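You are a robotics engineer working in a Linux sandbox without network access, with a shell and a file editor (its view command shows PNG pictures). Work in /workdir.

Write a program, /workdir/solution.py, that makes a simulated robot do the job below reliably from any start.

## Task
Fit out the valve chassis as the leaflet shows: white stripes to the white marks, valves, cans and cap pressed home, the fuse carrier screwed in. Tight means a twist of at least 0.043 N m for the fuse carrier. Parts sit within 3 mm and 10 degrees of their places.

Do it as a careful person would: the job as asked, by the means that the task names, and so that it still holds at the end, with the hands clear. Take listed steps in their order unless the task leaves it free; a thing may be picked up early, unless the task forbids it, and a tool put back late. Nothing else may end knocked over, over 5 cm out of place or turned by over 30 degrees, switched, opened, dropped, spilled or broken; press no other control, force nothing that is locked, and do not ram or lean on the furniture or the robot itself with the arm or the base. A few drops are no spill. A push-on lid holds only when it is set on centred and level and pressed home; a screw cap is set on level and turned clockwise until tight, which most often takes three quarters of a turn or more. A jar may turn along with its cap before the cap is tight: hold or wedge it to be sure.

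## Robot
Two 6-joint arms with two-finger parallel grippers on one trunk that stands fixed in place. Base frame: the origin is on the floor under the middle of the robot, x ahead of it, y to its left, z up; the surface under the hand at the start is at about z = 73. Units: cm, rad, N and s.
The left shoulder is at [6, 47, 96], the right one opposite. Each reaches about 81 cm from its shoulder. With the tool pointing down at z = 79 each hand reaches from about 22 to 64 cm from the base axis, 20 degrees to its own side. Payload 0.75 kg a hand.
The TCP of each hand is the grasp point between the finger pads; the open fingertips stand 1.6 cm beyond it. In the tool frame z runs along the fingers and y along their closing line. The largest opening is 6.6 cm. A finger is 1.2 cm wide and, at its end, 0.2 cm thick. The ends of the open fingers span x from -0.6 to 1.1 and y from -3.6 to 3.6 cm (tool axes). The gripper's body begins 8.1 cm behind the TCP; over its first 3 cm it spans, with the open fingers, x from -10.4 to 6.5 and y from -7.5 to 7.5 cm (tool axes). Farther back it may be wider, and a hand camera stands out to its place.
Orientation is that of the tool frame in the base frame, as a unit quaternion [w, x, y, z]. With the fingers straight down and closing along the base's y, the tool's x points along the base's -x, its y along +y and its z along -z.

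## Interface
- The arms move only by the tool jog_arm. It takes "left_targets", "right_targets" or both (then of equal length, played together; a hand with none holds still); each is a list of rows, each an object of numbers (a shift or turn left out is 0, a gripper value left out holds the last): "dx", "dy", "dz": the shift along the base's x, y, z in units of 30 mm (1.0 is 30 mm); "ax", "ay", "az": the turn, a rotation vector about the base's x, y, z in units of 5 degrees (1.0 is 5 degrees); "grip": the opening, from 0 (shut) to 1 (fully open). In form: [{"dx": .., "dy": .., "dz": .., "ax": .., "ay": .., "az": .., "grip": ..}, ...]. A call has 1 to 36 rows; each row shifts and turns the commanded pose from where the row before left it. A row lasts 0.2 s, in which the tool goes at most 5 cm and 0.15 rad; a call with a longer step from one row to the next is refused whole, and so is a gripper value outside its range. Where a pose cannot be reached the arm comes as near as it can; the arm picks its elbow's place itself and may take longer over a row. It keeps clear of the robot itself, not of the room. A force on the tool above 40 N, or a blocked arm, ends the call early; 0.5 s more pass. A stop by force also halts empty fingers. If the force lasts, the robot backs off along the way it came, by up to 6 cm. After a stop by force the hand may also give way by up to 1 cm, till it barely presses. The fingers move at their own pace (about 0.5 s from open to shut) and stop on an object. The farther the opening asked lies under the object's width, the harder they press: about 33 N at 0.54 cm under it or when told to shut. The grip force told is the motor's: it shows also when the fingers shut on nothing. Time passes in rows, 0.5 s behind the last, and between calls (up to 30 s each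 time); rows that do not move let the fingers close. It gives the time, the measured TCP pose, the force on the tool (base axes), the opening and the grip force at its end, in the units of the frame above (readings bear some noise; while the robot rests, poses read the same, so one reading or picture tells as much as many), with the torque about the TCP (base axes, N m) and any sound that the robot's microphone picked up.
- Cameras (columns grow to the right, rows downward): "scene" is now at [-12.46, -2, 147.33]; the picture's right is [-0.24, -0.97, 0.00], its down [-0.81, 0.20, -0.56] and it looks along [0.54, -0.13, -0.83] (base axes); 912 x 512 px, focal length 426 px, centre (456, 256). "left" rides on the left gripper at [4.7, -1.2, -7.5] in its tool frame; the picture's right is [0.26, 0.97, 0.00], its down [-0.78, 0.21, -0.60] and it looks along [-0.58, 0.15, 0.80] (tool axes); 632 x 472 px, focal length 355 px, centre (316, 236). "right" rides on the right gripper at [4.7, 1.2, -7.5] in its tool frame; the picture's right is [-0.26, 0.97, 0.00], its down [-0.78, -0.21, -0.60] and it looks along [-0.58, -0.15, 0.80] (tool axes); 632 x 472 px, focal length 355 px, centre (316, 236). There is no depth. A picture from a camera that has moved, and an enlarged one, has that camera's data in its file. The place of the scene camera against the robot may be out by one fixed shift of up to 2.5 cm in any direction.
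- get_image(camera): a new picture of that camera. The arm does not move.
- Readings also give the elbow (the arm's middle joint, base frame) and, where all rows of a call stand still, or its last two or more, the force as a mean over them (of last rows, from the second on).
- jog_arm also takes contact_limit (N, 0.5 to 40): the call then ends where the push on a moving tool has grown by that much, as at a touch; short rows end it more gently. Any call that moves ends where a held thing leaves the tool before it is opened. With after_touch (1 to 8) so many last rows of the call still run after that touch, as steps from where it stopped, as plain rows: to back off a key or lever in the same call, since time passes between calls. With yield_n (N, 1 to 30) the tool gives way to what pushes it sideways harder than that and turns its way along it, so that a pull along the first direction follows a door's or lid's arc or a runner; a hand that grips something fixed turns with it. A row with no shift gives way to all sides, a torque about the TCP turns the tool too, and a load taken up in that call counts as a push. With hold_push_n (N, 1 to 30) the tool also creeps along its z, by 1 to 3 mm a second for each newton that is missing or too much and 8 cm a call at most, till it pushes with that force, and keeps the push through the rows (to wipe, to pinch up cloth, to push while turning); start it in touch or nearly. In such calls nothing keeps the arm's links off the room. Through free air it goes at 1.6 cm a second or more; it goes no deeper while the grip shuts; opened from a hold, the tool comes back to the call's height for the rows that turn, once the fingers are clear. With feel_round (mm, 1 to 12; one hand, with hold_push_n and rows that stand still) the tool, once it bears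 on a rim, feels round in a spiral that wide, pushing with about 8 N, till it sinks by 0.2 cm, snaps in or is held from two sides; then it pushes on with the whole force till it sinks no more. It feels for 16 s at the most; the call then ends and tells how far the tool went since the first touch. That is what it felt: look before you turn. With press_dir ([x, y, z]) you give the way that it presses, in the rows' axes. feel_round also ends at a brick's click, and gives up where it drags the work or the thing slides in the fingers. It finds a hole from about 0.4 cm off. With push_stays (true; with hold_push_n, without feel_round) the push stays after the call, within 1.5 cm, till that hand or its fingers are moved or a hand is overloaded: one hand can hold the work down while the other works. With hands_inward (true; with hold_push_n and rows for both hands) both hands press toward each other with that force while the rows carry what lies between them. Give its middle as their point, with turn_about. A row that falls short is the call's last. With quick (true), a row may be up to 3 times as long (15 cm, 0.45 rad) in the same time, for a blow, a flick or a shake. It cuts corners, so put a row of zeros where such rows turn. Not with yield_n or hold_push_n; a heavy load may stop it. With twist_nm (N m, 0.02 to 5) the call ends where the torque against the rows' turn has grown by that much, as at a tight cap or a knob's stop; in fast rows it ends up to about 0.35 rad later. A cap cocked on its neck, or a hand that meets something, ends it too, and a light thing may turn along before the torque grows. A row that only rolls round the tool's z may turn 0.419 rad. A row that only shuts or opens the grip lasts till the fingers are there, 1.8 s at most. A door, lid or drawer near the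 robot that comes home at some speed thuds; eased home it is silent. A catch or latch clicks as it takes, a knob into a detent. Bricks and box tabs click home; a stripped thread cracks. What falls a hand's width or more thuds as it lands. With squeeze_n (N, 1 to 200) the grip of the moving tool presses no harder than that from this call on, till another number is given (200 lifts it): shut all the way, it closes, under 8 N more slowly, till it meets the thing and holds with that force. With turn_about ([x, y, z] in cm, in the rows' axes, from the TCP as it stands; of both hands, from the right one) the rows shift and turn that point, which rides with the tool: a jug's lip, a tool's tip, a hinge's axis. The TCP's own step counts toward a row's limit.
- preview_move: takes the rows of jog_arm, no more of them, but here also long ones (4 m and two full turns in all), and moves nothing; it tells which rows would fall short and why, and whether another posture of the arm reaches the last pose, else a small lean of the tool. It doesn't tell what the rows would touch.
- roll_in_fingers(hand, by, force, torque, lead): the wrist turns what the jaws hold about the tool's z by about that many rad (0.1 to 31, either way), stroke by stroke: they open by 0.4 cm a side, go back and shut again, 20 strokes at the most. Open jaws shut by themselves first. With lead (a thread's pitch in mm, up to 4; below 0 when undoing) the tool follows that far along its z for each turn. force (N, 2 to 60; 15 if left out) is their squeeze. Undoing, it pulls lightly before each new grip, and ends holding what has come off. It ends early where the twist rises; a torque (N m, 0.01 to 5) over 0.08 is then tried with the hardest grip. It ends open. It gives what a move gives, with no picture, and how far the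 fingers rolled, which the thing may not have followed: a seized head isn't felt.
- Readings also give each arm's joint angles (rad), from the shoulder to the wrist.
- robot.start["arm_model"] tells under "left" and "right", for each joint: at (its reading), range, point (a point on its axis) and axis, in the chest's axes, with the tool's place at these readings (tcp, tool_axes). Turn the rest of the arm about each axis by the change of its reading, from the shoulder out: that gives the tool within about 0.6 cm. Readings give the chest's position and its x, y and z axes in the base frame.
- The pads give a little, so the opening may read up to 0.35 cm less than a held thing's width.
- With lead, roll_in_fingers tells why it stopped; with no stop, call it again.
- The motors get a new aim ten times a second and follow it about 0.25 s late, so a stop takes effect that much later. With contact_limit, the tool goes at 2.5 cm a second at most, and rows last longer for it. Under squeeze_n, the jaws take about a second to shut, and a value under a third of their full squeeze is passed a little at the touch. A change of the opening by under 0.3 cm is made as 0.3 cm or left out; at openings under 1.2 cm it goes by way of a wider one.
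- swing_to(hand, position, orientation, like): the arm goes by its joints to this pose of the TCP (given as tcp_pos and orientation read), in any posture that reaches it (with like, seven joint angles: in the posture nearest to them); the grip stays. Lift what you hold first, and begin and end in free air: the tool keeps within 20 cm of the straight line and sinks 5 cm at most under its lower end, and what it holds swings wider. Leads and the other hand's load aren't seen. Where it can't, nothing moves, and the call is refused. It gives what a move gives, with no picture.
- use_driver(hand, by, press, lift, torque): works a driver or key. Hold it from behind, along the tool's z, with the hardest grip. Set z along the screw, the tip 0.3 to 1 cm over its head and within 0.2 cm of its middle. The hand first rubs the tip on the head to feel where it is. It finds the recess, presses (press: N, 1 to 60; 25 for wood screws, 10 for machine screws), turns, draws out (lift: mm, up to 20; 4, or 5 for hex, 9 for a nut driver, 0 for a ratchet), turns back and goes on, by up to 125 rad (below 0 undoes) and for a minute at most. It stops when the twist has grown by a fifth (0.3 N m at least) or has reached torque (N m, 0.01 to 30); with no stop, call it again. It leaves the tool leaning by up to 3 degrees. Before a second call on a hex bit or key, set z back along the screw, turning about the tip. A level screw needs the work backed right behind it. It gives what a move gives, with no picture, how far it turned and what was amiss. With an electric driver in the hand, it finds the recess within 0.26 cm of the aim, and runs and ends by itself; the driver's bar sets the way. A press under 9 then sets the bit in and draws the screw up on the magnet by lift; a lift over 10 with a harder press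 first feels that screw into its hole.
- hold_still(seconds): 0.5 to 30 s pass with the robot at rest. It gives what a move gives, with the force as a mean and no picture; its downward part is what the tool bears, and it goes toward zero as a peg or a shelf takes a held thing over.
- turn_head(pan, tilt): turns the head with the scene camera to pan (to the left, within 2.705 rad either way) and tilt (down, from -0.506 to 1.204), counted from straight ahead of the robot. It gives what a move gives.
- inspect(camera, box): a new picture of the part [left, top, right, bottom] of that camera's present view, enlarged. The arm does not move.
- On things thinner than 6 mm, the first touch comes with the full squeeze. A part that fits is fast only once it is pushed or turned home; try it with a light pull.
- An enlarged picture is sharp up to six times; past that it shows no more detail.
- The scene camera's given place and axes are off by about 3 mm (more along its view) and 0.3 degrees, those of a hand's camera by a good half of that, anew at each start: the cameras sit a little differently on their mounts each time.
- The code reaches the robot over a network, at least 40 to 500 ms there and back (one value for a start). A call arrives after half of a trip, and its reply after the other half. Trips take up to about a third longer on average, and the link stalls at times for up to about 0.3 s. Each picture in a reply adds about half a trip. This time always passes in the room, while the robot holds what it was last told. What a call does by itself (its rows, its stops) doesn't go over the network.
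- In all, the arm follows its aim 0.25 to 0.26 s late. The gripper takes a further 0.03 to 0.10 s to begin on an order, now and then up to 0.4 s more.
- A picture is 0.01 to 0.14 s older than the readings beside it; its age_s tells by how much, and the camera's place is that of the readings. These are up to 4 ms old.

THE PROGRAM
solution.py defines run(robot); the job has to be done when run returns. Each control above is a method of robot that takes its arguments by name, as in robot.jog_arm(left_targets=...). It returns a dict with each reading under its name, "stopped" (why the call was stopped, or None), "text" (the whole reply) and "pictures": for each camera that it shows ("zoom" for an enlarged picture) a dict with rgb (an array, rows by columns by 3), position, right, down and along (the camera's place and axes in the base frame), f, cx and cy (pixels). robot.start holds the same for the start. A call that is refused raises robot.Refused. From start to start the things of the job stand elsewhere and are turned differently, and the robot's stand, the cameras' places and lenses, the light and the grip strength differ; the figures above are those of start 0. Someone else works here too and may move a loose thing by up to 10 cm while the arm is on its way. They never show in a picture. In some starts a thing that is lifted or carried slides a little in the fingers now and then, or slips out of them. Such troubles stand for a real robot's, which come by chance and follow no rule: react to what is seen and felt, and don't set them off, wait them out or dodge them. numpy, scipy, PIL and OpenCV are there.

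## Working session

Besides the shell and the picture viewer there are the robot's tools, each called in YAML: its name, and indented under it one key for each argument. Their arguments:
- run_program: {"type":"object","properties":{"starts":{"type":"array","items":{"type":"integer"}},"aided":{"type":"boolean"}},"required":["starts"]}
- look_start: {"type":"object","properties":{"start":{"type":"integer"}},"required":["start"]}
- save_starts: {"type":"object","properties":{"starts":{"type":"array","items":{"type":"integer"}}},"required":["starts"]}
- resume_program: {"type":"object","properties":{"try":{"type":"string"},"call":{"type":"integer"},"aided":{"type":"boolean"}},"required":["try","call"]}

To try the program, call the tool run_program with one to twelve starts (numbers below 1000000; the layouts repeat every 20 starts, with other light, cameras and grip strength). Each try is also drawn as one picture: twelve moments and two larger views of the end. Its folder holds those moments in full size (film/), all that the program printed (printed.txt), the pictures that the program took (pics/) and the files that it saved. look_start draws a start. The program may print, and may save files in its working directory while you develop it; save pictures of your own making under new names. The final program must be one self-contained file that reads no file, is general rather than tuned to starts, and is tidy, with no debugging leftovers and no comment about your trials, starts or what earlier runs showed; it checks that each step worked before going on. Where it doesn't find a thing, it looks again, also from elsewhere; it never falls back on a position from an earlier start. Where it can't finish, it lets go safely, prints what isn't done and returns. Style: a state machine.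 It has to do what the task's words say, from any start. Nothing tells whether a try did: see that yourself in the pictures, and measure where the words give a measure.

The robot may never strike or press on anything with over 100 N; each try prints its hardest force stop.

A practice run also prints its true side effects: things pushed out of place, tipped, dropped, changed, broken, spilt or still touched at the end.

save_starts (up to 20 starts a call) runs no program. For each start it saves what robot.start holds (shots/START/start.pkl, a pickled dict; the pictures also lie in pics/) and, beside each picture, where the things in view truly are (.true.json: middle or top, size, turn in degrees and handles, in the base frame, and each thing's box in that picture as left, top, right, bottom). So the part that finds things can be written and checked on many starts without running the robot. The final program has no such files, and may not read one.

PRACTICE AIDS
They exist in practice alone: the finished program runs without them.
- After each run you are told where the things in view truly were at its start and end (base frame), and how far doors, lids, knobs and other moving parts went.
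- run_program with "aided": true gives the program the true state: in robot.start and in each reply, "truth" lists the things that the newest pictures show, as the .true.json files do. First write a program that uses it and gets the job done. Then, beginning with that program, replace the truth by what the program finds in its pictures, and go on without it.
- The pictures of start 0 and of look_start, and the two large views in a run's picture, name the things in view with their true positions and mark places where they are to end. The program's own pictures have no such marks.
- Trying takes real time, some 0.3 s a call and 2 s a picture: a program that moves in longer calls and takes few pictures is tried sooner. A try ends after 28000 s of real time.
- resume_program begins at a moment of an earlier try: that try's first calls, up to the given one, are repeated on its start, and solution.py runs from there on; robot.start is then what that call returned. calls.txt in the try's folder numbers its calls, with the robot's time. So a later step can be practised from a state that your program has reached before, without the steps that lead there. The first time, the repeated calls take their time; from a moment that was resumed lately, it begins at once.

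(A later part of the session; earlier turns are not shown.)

View /workdir/view/m16.png

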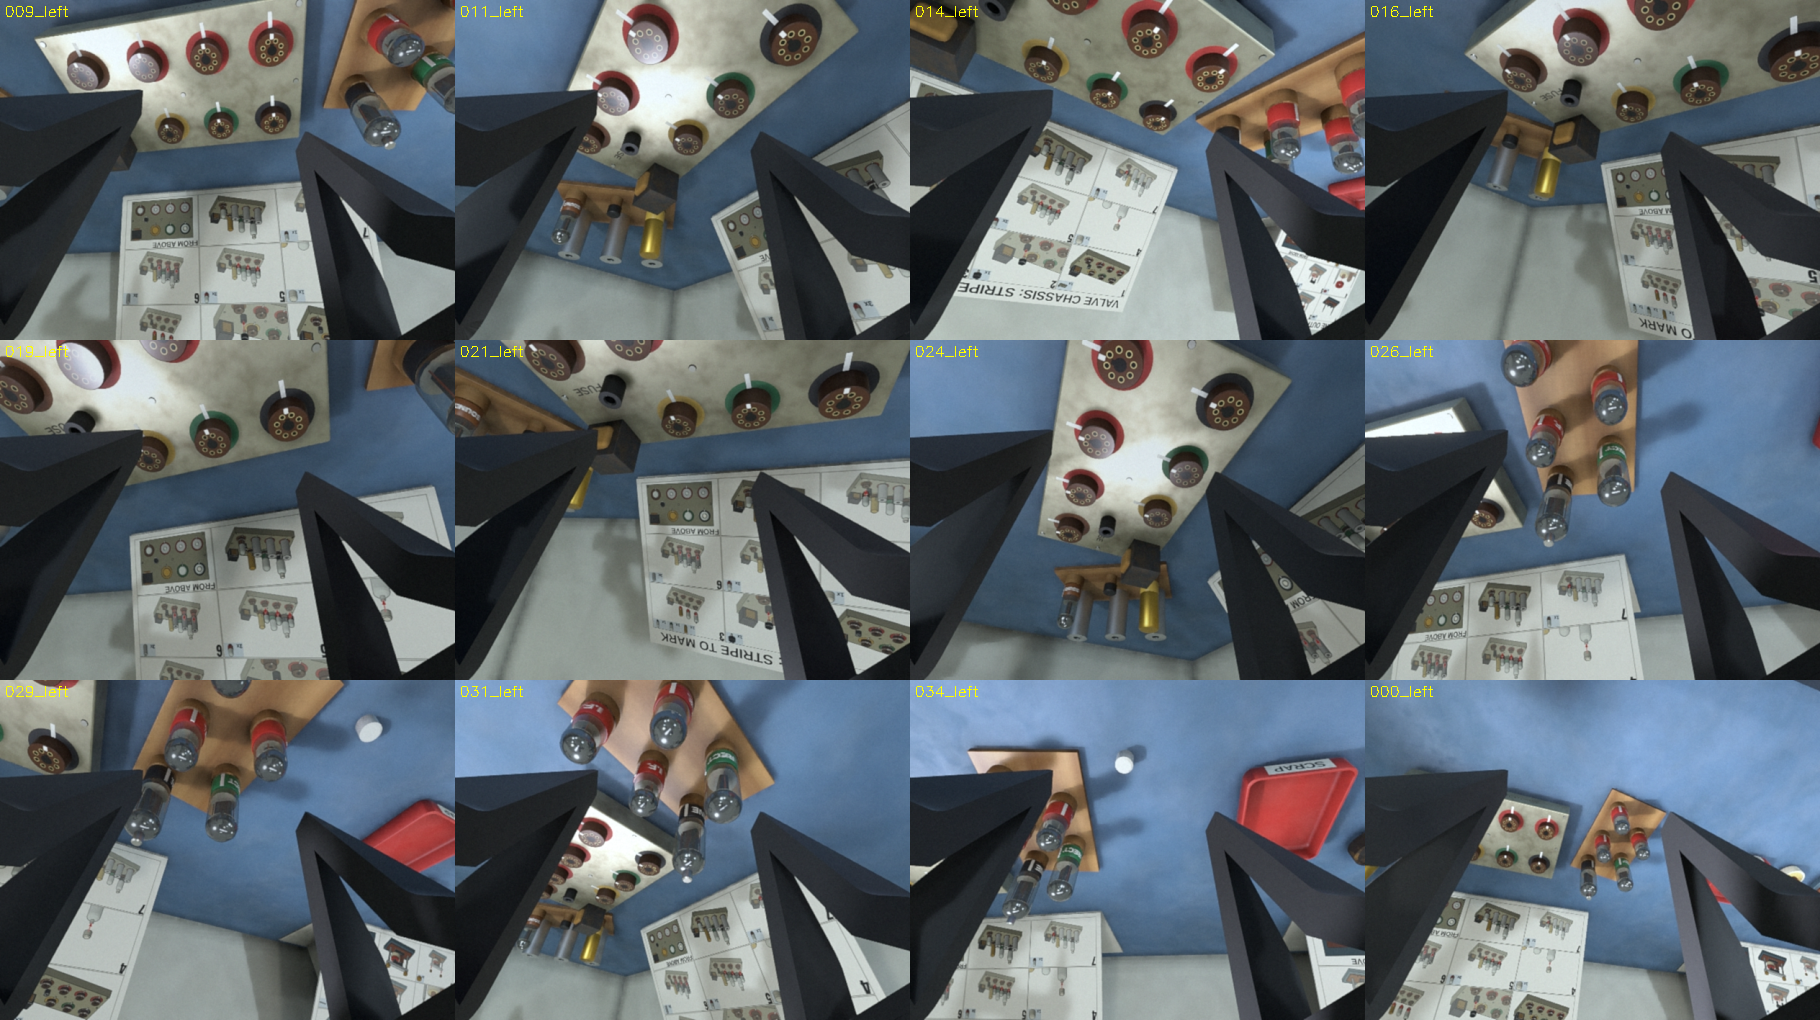

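View /workdir/view/m16r.png

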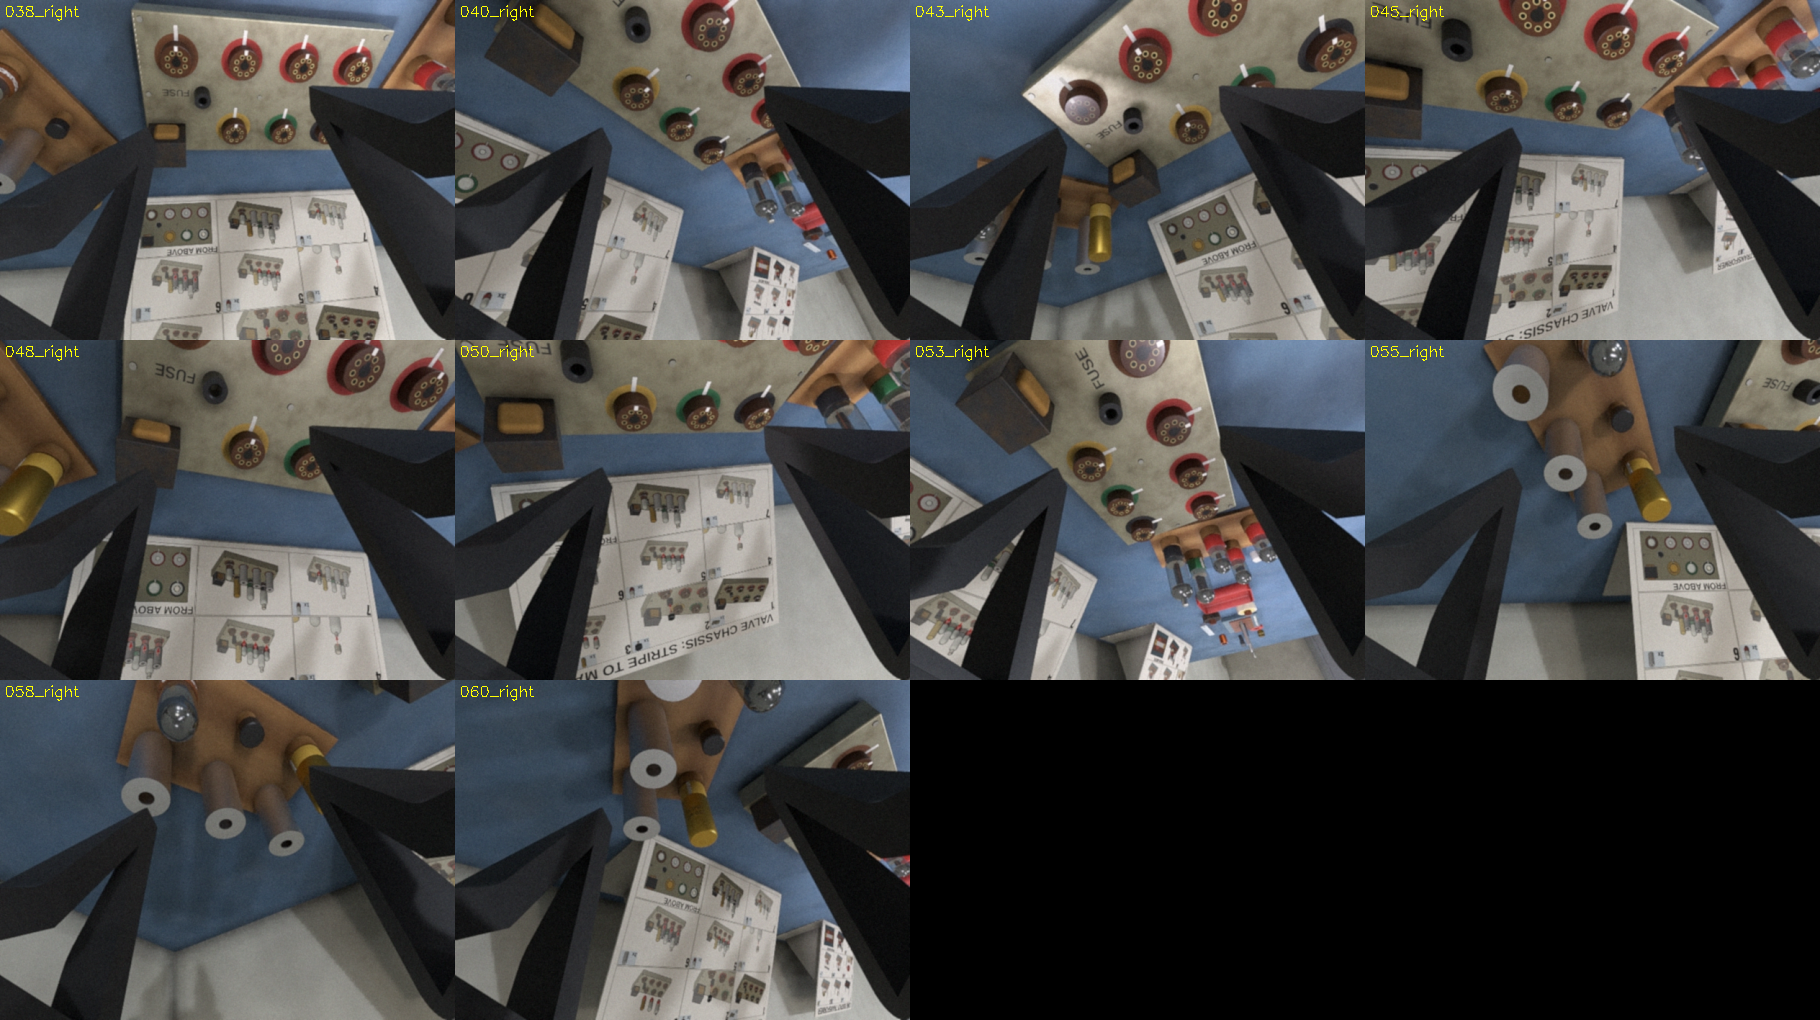

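```bash
cd /workdir; cat dev/ident.py dev/rig.py; cat dev/t2.py
```

```text
import sys; sys.path.insert(0,'/workdir/dev')
from base import *
from scipy.optimize import least_squares
from scipy import ndimage
def camR(p): return np.stack([p['right'],p['down'],p['along']],1)
def prj(p,R,t,X):
    d=(X-t)@R; return d[:,:2]/d[:,2:]*p['f']+[p['cx'],p['cy']]
def circ(c,r,n,a0=0,a1=2*np.pi):
    a=a0+(np.arange(n)+.5)/n*(a1-a0); u=np.stack([np.cos(a),np.sin(a),0*a],1)
    return np.array(c)+r*u, np.stack([-u[:,1],u[:,0],0*a],1)
def line(a,b,n):
    a=np.array(a,float); b=np.array(b,float); s=((np.arange(n)+.5)/n)[:,None]
    return a+(b-a)*s, np.tile((b-a)/np.linalg.norm(b-a),(n,1))
P0=dict(xf=-3.9,xb=4.4,y1=9.9,y2=3.66,y3=-2.56,y4=-9.24,rr=2.15,rs=1.5,hs=1.4,rh=.42,rp=.88,rph=.13,fx=-.3,fy=-6.6,fr=.85,fh=2.0,fi=.42,m0=-2.9,mw=.15,hx0=-7.8,hx1=7.8,hy0=-13,hy1=13)
def socks(P): return [(P['xf'],P['y1']),(P['xf'],P['y2']),(P['xf'],P['y3']),(P['xf'],P['y4']),(P['xb'],P['y1']),(P['xb'],P['y2']),(P['xb'],P['y3'])]
def model(P,pins=True):
    C=[]
    for x,y in socks(P):
        C+= [circ([x,y,0],P['rr'],40),circ([x,y,P['hs']],P['rs'],30),circ([x,y,P['hs']],P['rh'],12),circ([x,y,0],P['rs'],30)]
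        for s in (-1,1): C.append(line([x+P['m0']+.1,y+s*P['mw'],0],[x-1.8,y+s*P['mw'],0],5))
        C.append(line([x+P['m0'],y-.05,0],[x+P['m0'],y+.05,0],2))
    C+=[circ([P['fx'],P['fy'],P['fh']],P['fr'],20),circ([P['fx'],P['fy'],P['fh']],P['fi'],12),circ([P['fx'],P['fy'],0],P['fr'],20)]
    C+=[line([P['hx0'],-12,0],[P['hx0'],12,0],40),line([P['hx1'],-7,0],[P['hx1'],12,0],40),line([-7,P['hy0'],0],[3,P['hy0'],0],20),line([-7,P['hy1'],0],[7,P['hy1'],0],30)]
    return np.vstack([c[0] for c in C]),np.vstack([c[1] for c in C])
def hidden(X,t,cyl):
    h=np.zeros(len(X),bool); d=t-X
    for x,y,r,z0,z1 in cyl:
        o=X[:,:2]-[x,y]; s0=np.maximum((z0-X[:,2])/d[:,2],0); s1=(z1-.02-X[:,2])/d[:,2]
        s=np.clip(-(o*d[:,:2]).sum(1)/(d[:,:2]**2).sum(1),s0,np.maximum(s0,s1))
        h|=(s1>s0)&(np.linalg.norm(o+d[:,:2]*s[:,None],axis=1)<r-.02)
    return h
def prep(p,s=0.8):
    return cv2.GaussianBlur(np.sqrt(p['rgb'].astype(np.float32)+4)*16,(0,0),s)
def search(I,uv,n,rad):
    s=np.arange(-rad-1,rad+1.01,.5,dtype=np.float32)
    g=(uv[:,None,:]+n[:,None,:]*s[None,:,None]-OFF).astype(np.float32)
    pr=cv2.remap(I,g[...,0],g[...,1],cv2.INTER_LINEAR,borderMode=cv2.BORDER_REPLICATE)
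    G=np.linalg.norm(pr[:,2:]-pr[:,:-2],axis=2); s=s[1:-1]
    pk=(G[:,1:-1]>=G[:,2:])&(G[:,1:-1]>=G[:,:-2])
    sc=np.minimum(G[:,1:-1],25)*pk*np.exp(-.5*(s[1:-1]/(rad*.6))**2)
    k=sc.argmax(1)+1; i=np.arange(len(k)); a,b,c=G[i,k-1],G[i,k],G[i,k+1]
    return s[k]+.25*(a-c)/np.minimum(a-2*b+c,-1e-6), b*(sc.max(1)>0)
OFF=0.5
def normals(p,R,t,X,T):
    uv=prj(p,R,t,X); d=prj(p,R,t,X+.01*T)-uv; d/=np.linalg.norm(d,axis=1,keepdims=True)+1e-12
    return uv,np.stack([-d[:,1],d[:,0]],1)
def finger_mask(p,side):
    m=np.zeros(p['rgb'].shape[:2],np.uint8)
    if side=='left': polys=[[(0,120),(207,118),(206,165),(30,472),(0,472)],[(433,176),(632,280),(632,472),(485,472),(415,210)]]
    elif side=='right': polys=[[(632-x,y) for x,y in q] for q in [[(0,120),(207,118),(206,165),(30,472),(0,472)],[(433,176),(632,280),(632,472),(485,472),(415,210)]]]
    else: polys=[]
    for q in polys: cv2.fillPoly(m,[np.array(q)],1)
    return cv2.dilate(m,np.ones((13,13)))>0
def visible(p,uv,mask):
    h,w=mask.shape; ok=(uv[:,0]>3)&(uv[:,0]<w-4)&(uv[:,1]>3)&(uv[:,1]<h-4)
    ok[ok]&=~mask[uv[ok,1].astype(int),uv[ok,0].astype(int)]
    return ok
def cyls(P): return [(x,y,P['rs'],0,P['hs']) for x,y in socks(P)]+[(P['fx'],P['fy'],P['fr'],0,P['fh']),(5.2,-10.4,3.0,0,4.4)]
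def coarse(p,R,t,X,T,mask,P,rng=60):
    I=prep(p,1.5); gx=cv2.Sobel(I,-1,1,0)/8; gy=cv2.Sobel(I,-1,0,1)/8
    ch=[]
    for k in range(8):
        a=k*np.pi/8; g=np.linalg.norm(gx*np.cos(a)+gy*np.sin(a),axis=2); o=np.linalg.norm(-gx*np.sin(a)+gy*np.cos(a),axis=2)
        e=np.clip(g-o,0,6)*~mask; ch.append(np.pad(cv2.GaussianBlur(e.astype(np.float32),(0,0),1.5),rng+2))
    best=(-1,)
    v=~hidden(X,t,cyls(P))
    for sc in (-.04,-.02,0,.02,.04):
      for roll in np.radians(np.arange(-6,6.1,1.5)):
        R1=R@rv([0,0,roll]); t1=t+R[:,2]*sc*25; uv,n=normals(p,R1,t1,X[v],T[v]); ok=visible(p,uv,np.zeros_like(mask)); uv=uv[ok].astype(int); k=np.round(np.arctan2(n[ok,1],n[ok,0])/(np.pi/8)).astype(int)%8
        S=sum(ch[kk][vv+2:vv+3+2*rng:2,uu+2:uu+3+2*rng:2] for (uu,vv),kk in zip(uv,k))
        j=np.unravel_index(S.argmax(),S.shape)
        if S[j]>best[0]: best=(S[j],R1@rv([(j[0]*2-rng)/p['f'],-(j[1]*2-rng)/p['f'],0]),t1)
    return best[1],best[2]
def refine(p,R,t,P,mask,rads=(8,6,4,3,2,2)):
    X,T=model(P); I=prep(p)
    for rad in rads:
        uv,n=normals(p,R,t,X,T); ok=visible(p,uv,mask)&~hidden(X,t,cyls(P))
        off,st=search(I,uv,n,rad); ok&=st>4; tgt=(uv*n).sum(1)+off
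        f=lambda x:((prj(p,R@rv(x[:3]),t+x[3:],X[ok])*n[ok]).sum(1)-tgt[ok])
        s=least_squares(f,np.zeros(6),loss='cauchy',f_scale=rad/4,x_scale=[.03]*3+[1]*3); R=R@rv(s.x[:3]); t=t+s.x[3:]
    return R,t,(ok,n,tgt),np.median(abs(s.fun))
def draw(p,R,t,P,up=1):
    X,T=model(P); uv=prj(p,R,t,X)[~hidden(X,t,cyls(P))]; im=cv2.resize(p['rgb'][...,::-1],None,fx=up,fy=up)
    for u in uv: cv2.circle(im,(int((u[0]*up-.5)*8),int((u[1]*up-.5)*8)),6,(0,255,0),-1,cv2.LINE_AA,3)
    return im
if __name__=='__main__':
    from mont import mont
    C=np.array([52.3,-3,76.]); V=[]; P=dict(P0)
    for run in ['004_start0','004_start1','004_start22']:
        st,log=pickle.load(open(f'runs/{run}/log.pkl','rb'))
        for e in log:
            if e[0]!='pic': continue
            p=e[5]; m=finger_mask(p,e[1]); R,t=coarse(p,camR(p),p['position']-C,*model(P),m,P); R,t,c,res=refine(p,R,t,P,m)
            V.append(dict(run=run,side=e[1],p=p,R=R,t=t,c=c,m=m,r=e[4],res=res,st=st))
            print(run,e[1],rd(res),c[0].sum(),rd(t+C-p['position']),rd(np.degrees(logR(R@camR(p).T))),flush=True)
    pickle.dump(V,open('dev/V.pkl','wb'))
    mont('view/a.png',[draw(v['p'],v['R'],v['t'],P) for v in V[:24:4]],3)
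import sys; sys.path.insert(0,'/workdir/dev')
from ident import *
PC=dict(P0,xf=-4.007,xb=4.258,y1=9.867,y2=3.615,y3=-2.634,y4=-9.285,rr=2.148,rs=1.516,hs=1.439,rh=.454,fx=-.18,fy=-6.665,fr=.9,fh=1.76,fi=.41,m0=-2.82,mw=.178,hx1=7.75)
CH=np.array([52.3,-3,76.])
LOG=open('log.txt','a') if 'runs' in __import__('os').getcwd() else sys.stdout
def say(*a): print(*a,file=LOG,flush=True)
class Hand(Arm):
    def __init__(s,robot,side,st=None):
        st=st or robot.start
        s.m=st['arm_model'][side]; s.x=np.zeros(12); s.sg=-1 if side=='left' else 1; s.V=[]
        Arm.__init__(s,robot,side)
    def true(s,q=None,p=None,R=None,x=None):
        x=s.x if x is None else x
        if q is None: q,p,R=s.q,s.p,s.R
        p0,R0=fk(s.m,q); qq=np.array(q); qq[JJ]+=x[:6]; p1,R1=fk(s.m,qq); D=R1@R0.T
        return p1+D@(p-p0),D@R
    def read_for(s,p,R):
        q=ik(s.m,s.q,p,R); q[JJ]-=s.x[:6]; return fk(s.m,q)
    def cmd(s,p,R,step=3,astep=.1,still=2,grip=None,**k):
        rows=s.rows(np.array(p,float)-s.cp,logR(R@s.cR.T),step,astep); s.cp=np.array(p,float); s.cR=R
        if grip is not None: rows[0]['grip']=grip
        r=s.jog(rows+[{}]*still,**k)
        if r['stopped']: say('STOP',r['stopped'])
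        return r
    def to(s,p,R,fine=0,**k):
        pr,Rr=s.read_for(np.array(p,float),R); r=s.cmd(pr,Rr,**k)
        for i in range(fine):
            e=pr-s.p; w=logR(Rr@s.R.T)
            if np.linalg.norm(e[:2])<.04 and abs(e[2])<.15: break
            r=s.cmd(s.cp+e*.8,rv(w*.5)@s.cR)
        a,B=s.true(); say(s.side,'to',rd(p),'err',rd(a-p),rd(np.degrees(logR(B@R.T))),'f',rd(s.f,1),'open',s.open)
        return r
    def campose(s,pic,q,p,R,x=None):
        x=s.x if x is None else x
        a,B=s.true(q,p,R,x); return B@rv(x[9:12])@R.T@camR(pic), a+B@(R.T@(pic['position']-p)+x[6:9])
    def aim(s,target,az,tilt,dist):
        R=tool(az,tilt); cam=np.array(target,float)-R@np.array([-0.37,0,0.93])*dist
        return cam-R@np.array([4.7,0,-7.5]),R
    def calibrate(s):
        for az,tilt,dist in [(20,15,26),(65,25,26),(-15,25,26),(45,30,30)]:
            p,R=s.aim(CH+[0,-2*s.sg,0],az*s.sg,tilt,dist); p[2]=max(p[2],89); s.to(p,R)
            pic=s.robot.get_image(camera=s.side)['pictures'][s.side]; m=finger_mask(pic,s.side)
            R,t=s.campose(pic,s.q,s.p,s.R)
            R,t=coarse(pic,R,t-CH,*model(PC),m,PC); R,t,c,res=refine(pic,R,t,PC,m,(12,8,8,6,4,3,2,2)); s.V.append((pic,s.q,s.p,s.R,R,t+CH))
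            def f(x):
                out=[]
                for pic,q,p,R,Rm,tm in s.V:
                    Rc,pc=s.campose(pic,q,p,R,x); E=Rm@Rc.T; out+=list(tm+E@(CH-pc)-CH)+list(np.degrees(logR(E))*.4)
                return np.r_[np.array(out)/.04,x/np.r_[[.04]*6,[.12]*3,[.003]*3]]
            o=least_squares(f,s.x); s.x=o.x; say('cal',res,rd(o.fun[:-12].std()*.04),rd(np.degrees(s.x[:6])),rd(s.x[6:9]))
    def zoom(s,X,half):
        pic=s.robot.start['pictures'][s.side] if 'pictures' in s.robot.start and s.side in s.robot.start['pictures'] else None
        a,B=s.true(); sg=s.sg
        Rm=np.array([[-.257*sg,.966,0],[-.776,-.206*sg,-.596],[-.576,-.153*sg,.803]]).T
        d=(B@Rm).T@(np.array(X)-a-B@[4.7,1.2*sg,-7.5]); u,v=d[:2]/d[2]*354.7+[316,236]; h=half/d[2]*354.7
        return s.robot.inspect(camera=s.side,box=[int(max(0,u-h*1.33)),int(max(0,v-h)),int(min(632,u+h*1.33)),int(min(472,v+h))])
def things(r): return [(t['name'],t['centre'],t['yaw'],t['tilt'],t['foot_top_z']) for t in r['truth']] if isinstance(r.get('truth'),list) else r.get('truth')
KP=np.array([100,330,200,12,140,12.])
def state(a):
    r=a.r; q=ik(a.m,a.q,a.p,a.R); qc=ik(a.m,q,a.cp,a.cR); Jm=jac(a.m,q)
    F=np.r_[np.array(r.get(a.side+'_mean force',r[a.side+'_force']))/100,r[a.side+'_torque']]
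    return q,qc,Jm,F
def show(a,tag=''):
    q,qc,Jm,F=state(a); f=lambda x,k='%5.0f':' '.join(k%v for v in x)
    say(tag,f((qc-q)[JJ]*1000,'%4.0f'),'|',f(-Jm.T@F,'%5.2f'),'|',f(F[:3]*100,'%5.1f'),'|',f(F[3:],'%5.2f'),'|',f(a.true()[0],'%.2f'),a.r['time_s'],a.r['stopped'] or '')
def swing(a,p,R):
    p,R=a.read_for(np.array(p,float),R)
    r=a.robot.swing_to(hand=a.side,position=[float(x) for x in p],orientation=[float(x) for x in R2q(R)]); a.upd(r); a.cp,a.cR=p,R; return r
def push(a,Fz,gain=1):
    q,qc,Jm,F=state(a); qc[JJ]+=gain*(-Jm.T@(np.array([0,0,Fz/100,0,0,0])-F))/KP
    return a.cmd(*fk(a.m,qc),step=.6,astep=.02,still=3)
CH=np.array([52.3,-3,76.])
def run(robot):
    st,lx,rx,*_=pickle.load(open('/workdir/runs/006_start0/log.pkl','rb'))
    L=Arm(robot,'left'); R=Arm(robot,'right'); L.offset=lx[:6]; R.offset=rx[:6]
    for a in (R,L): a.swing(tool_pose([32,28*a.sign,100],0,0))
    def job(a,name,P,foot,height,gh,dia,tilt,hp,hq,Q,entry,fmax,top=None):
        P=np.array([*P,foot+gh]); Q=CH+Q+UP*gh; G=tool_pose(P,D(hp),D(tilt)); H=tool_pose(Q,D(hq),D(tilt)); pic=lambda: robot.get_image(camera=a.side)
        def rep(tag,goal):
            t=find(a.reply,name,a.tool[:3,3]); e=difference(a.tool,goal)
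            say('%-6s'%tag,'err',F(e[:3]),F(np.degrees(e[3:]),'%.1f'),'F',F(a.force,'%.1f'),F(a.reply[a.side+'_torque']),'op',a.opening,t and (t['centre'],t['yaw'],t['tilt']),extra(a.reply) or '')
        say('=====',name)
        a.move(shifted(G,UP*12),opening=dia+1.4); a.move(shifted(G,UP*6)); pic()
        for z in (3,1.2,0): a.move(shifted(G,UP*z),pace=1)
        rep('down',G); pic(); a.grip(0); a.send([a.command]*2); rep('grip',G); pic()
        a.move(shifted(a.tool,UP*2.5),pace=.5); rep('lift',shifted(G,UP*2.5))
        zt=max(85+gh,Q[2]+entry+2)
        if name=='fuse': a.move(shifted(G,UP*(zt-P[2])),tool_pose([*Q[:2],zt],D(hq),D(10)),shifted(H,UP*4))
        else: a.move(shifted(G,UP*(zt-P[2])),shifted(H,UP*(zt-Q[2])))
        a.move(shifted(H,UP*(entry+1.6))); r=pic(); t=find(r,name,Q); rep('hover',shifted(H,UP*(entry+1.6)))
        e=(np.array(t['centre'])-a.tool[:3,3])*[1,1,0]; H=shifted(H,-e); say('in hand',F(e))
        for z in (.8,.25): a.move(shifted(H,UP*(entry+z)),pace=.5); rep('near',shifted(H,UP*(entry+z)))
        pic()
        for i in range(60):
            z=a.tool[2,3]-H[2,3]
            if name=='fuse' and (z<.45 or a.force[2]>3): break
            if a.force[2]<3.5: a.move(shifted(H,UP*(z-(.25 if z<2 or z>entry-1 else .8))),pace=.5,rest=False); name=='fuse' and rep('step',H)
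            else:
                f=min(a.force[2]+4,fmax+1); a.push(f); rep('push',H)
                if a.force[2]>fmax-.5 or 'snap' in a.reply['text']: break
        pic()
        if name=='fuse':
            a.grip(3.0); K=shifted(H,UP*.15); done=0
            for k in range(9):
                K0=K@pose(rot([0,0,-1.2])); a.move(shifted(K0,UP*1)); a.move(K0,pace=.5); rep('back',K0); say(F(a.lag*1e3,'%.0f'),F(a.q)); pic()
                a.send([a.command]*2,0,squeeze_n=10 if not done else 200); a.send([a.command]*3); rep('shut',K0); out=[]
                for i in range(16):
                    c=a.command+[0,0,0,0,0,.15]; a.send([c]); t=find(a.reply,name,Q); out.append('%d/%.2f/%.0f/%d%s'%(t['yaw'],a.torques[5],(a.command-a.q)[5]*1e3,a.reply['right_grip_force'],extra(a.reply) or ''))
                    if abs(a.torques[5])>.09: done+=1
                say(*out); rep('rolled',K0); a.grip(3.0)
                if done>20: break
            a.send([a.command],3.0,squeeze_n=200)
        else: a.push(2); rep('ease',H); a.grip(dia+1.0); rep('open',H)
        if top:
            X=np.array([*Q[:2],Q[2]-gh+height]); K=tool_pose(X,D(hq),D(tilt)); K=shifted(K,-K[:3,:3]@[.8,0,1.6])
            a.move(shifted(H,UP*(K[2,3]-H[2,3]+1.5)),pace=1); a.move(shifted(K,UP*1.5),opening=top); a.move(shifted(K,UP*.7),pace=.5); pic()
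            for i in range(30):
                z=a.tool[2,3]-K[2,3]
                if a.force[2]<3.5: a.move(shifted(K,UP*(z-.25)),pace=.5,rest=False); rep('step',K)
                else:
                    a.push(min(a.force[2]+4,36)); rep('push',K)
                    if a.force[2]>34 or 'snap' in a.reply['text']: break
            pic(); a.push(2); rep('ease',K)
        a.move(shifted(a.tool,UP*(min(height,4))),pace=1); pic(); rep('up',H); a.move(tool_pose([*Q[:2]-[4,4*-a.sign],92],D(hq),D(max(tilt,30))))
    def home(a): a.swing(tool_pose([36,28*a.sign,100],0,D(20)))
    job(R,'fuse',[57.3,-25.7],73.9,2.9,2.8,2.2,0,57,40,[-.18,-6.665,.7],1.5,6); home(R)
```

```bash
cd /workdir; for r in 010_start0 011_start0 012_start0 013_start0 014_start0; do echo $r; grep '=====' runs/$r/log.txt | tr '\n' ' '; ls runs/$r/pics | grep png | tr '\n' ' '; echo; done; cat dev/mont.py
```

```text
010_start0
000_left.png 000_right.png 000_scene.png 
011_start0
===== green ===== black ===== cap ===== red ===== can 000_left.png 000_right.png 000_scene.png 006_left.png 011_left.png 014_left.png 018_left.png 021_left.png 024_left.png 043_left.png 048_left.png 053_left.png 058_left.png 061_left.png 065_left.png 068_left.png 071_left.png 099_left.png 103_left.png 108_left.png 113_left.png 116_left.png 120_left.png 122_left.png 126_left.png 137_left.png 142_left.png 146_left.png 151_left.png 154_left.png 158_left.png 160_left.png 164_left.png 186_left.png 190_left.png 196_right.png 201_right.png 204_right.png 207_right.png 209_right.png 213_right.png 266_right.png 270_right.png 
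012_start0
===== fuse 000_left.png 000_right.png 000_scene.png 006_right.png 011_right.png 014_right.png 020_right.png 023_right.png 038_right.png 042_right.png 045_right.png 048_right.png 051_right.png 
013_start0
===== fuse ===== capac ===== red ===== can 000_left.png 000_right.png 000_scene.png 006_right.png 011_right.png 014_right.png 020_right.png 023_right.png 031_right.png 036_right.png 063_right.png 090_right.png 116_right.png 142_right.png 167_right.png 191_right.png 215_right.png 221_right.png 226_right.png 229_right.png 233_right.png 237_right.png 254_right.png 260_right.png 282_right.png 285_right.png 291_left.png 295_left.png 298_left.png 303_left.png 306_left.png 315_left.png 322_left.png 333_left.png 337_left.png 342_right.png 346_right.png 349_right.png 354_right.png 357_right.png 381_right.png 387_right.png 404_right.png 407_right.png 
014_start0
===== fuse 000_left.png 000_right.png 000_scene.png 006_right.png 011_right.png 014_right.png 020_right.png 023_right.png 034_right.png 040_right.png 067_right.png 094_right.png 120_right.png 145_right.png 170_right.png 194_right.png 218_right.png 
import sys, cv2, numpy as np
def mont(out, files, cols, scale=1.0, label=True):
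    ims=[]
    for f in files:
        im=cv2.imread(f) if isinstance(f,str) else f
        if scale!=1: im=cv2.resize(im,None,fx=scale,fy=scale,interpolation=cv2.INTER_AREA if scale<1 else cv2.INTER_CUBIC)
        if label and isinstance(f,str): cv2.putText(im,f.split('/')[-1][:-4],(4,16),0,0.5,(0,255,255),1)
        ims.append(im)
    h=max(i.shape[0] for i in ims); w=max(i.shape[1] for i in ims)
    rows=(len(ims)+cols-1)//cols
    M=np.zeros((rows*h,cols*w,3),np.uint8)
    for k,i in enumerate(ims):
        M[k//cols*h:k//cols*h+i.shape[0],k%cols*w:k%cols*w+i.shape[1]]=i
    cv2.imwrite(out,M)
if __name__=='__main__':
    mont(sys.argv[1],sys.argv[4:],int(sys.argv[2]),float(sys.argv[3]))grep: runs/010_start0/log.txt: No such file or directory
```

```bash
cd /workdir; A=runs/011_start0/pics; B=runs/013_start0/pics; python3 dev/mont.py view/m.png 3 1.0 $A/018_left.png $A/068_left.png $A/122_left.png $A/160_left.png $A/209_right.png $B/233_right.png $B/020_right.png $A/006_left.png $A/108_left.png
```

```text
(no output)
```

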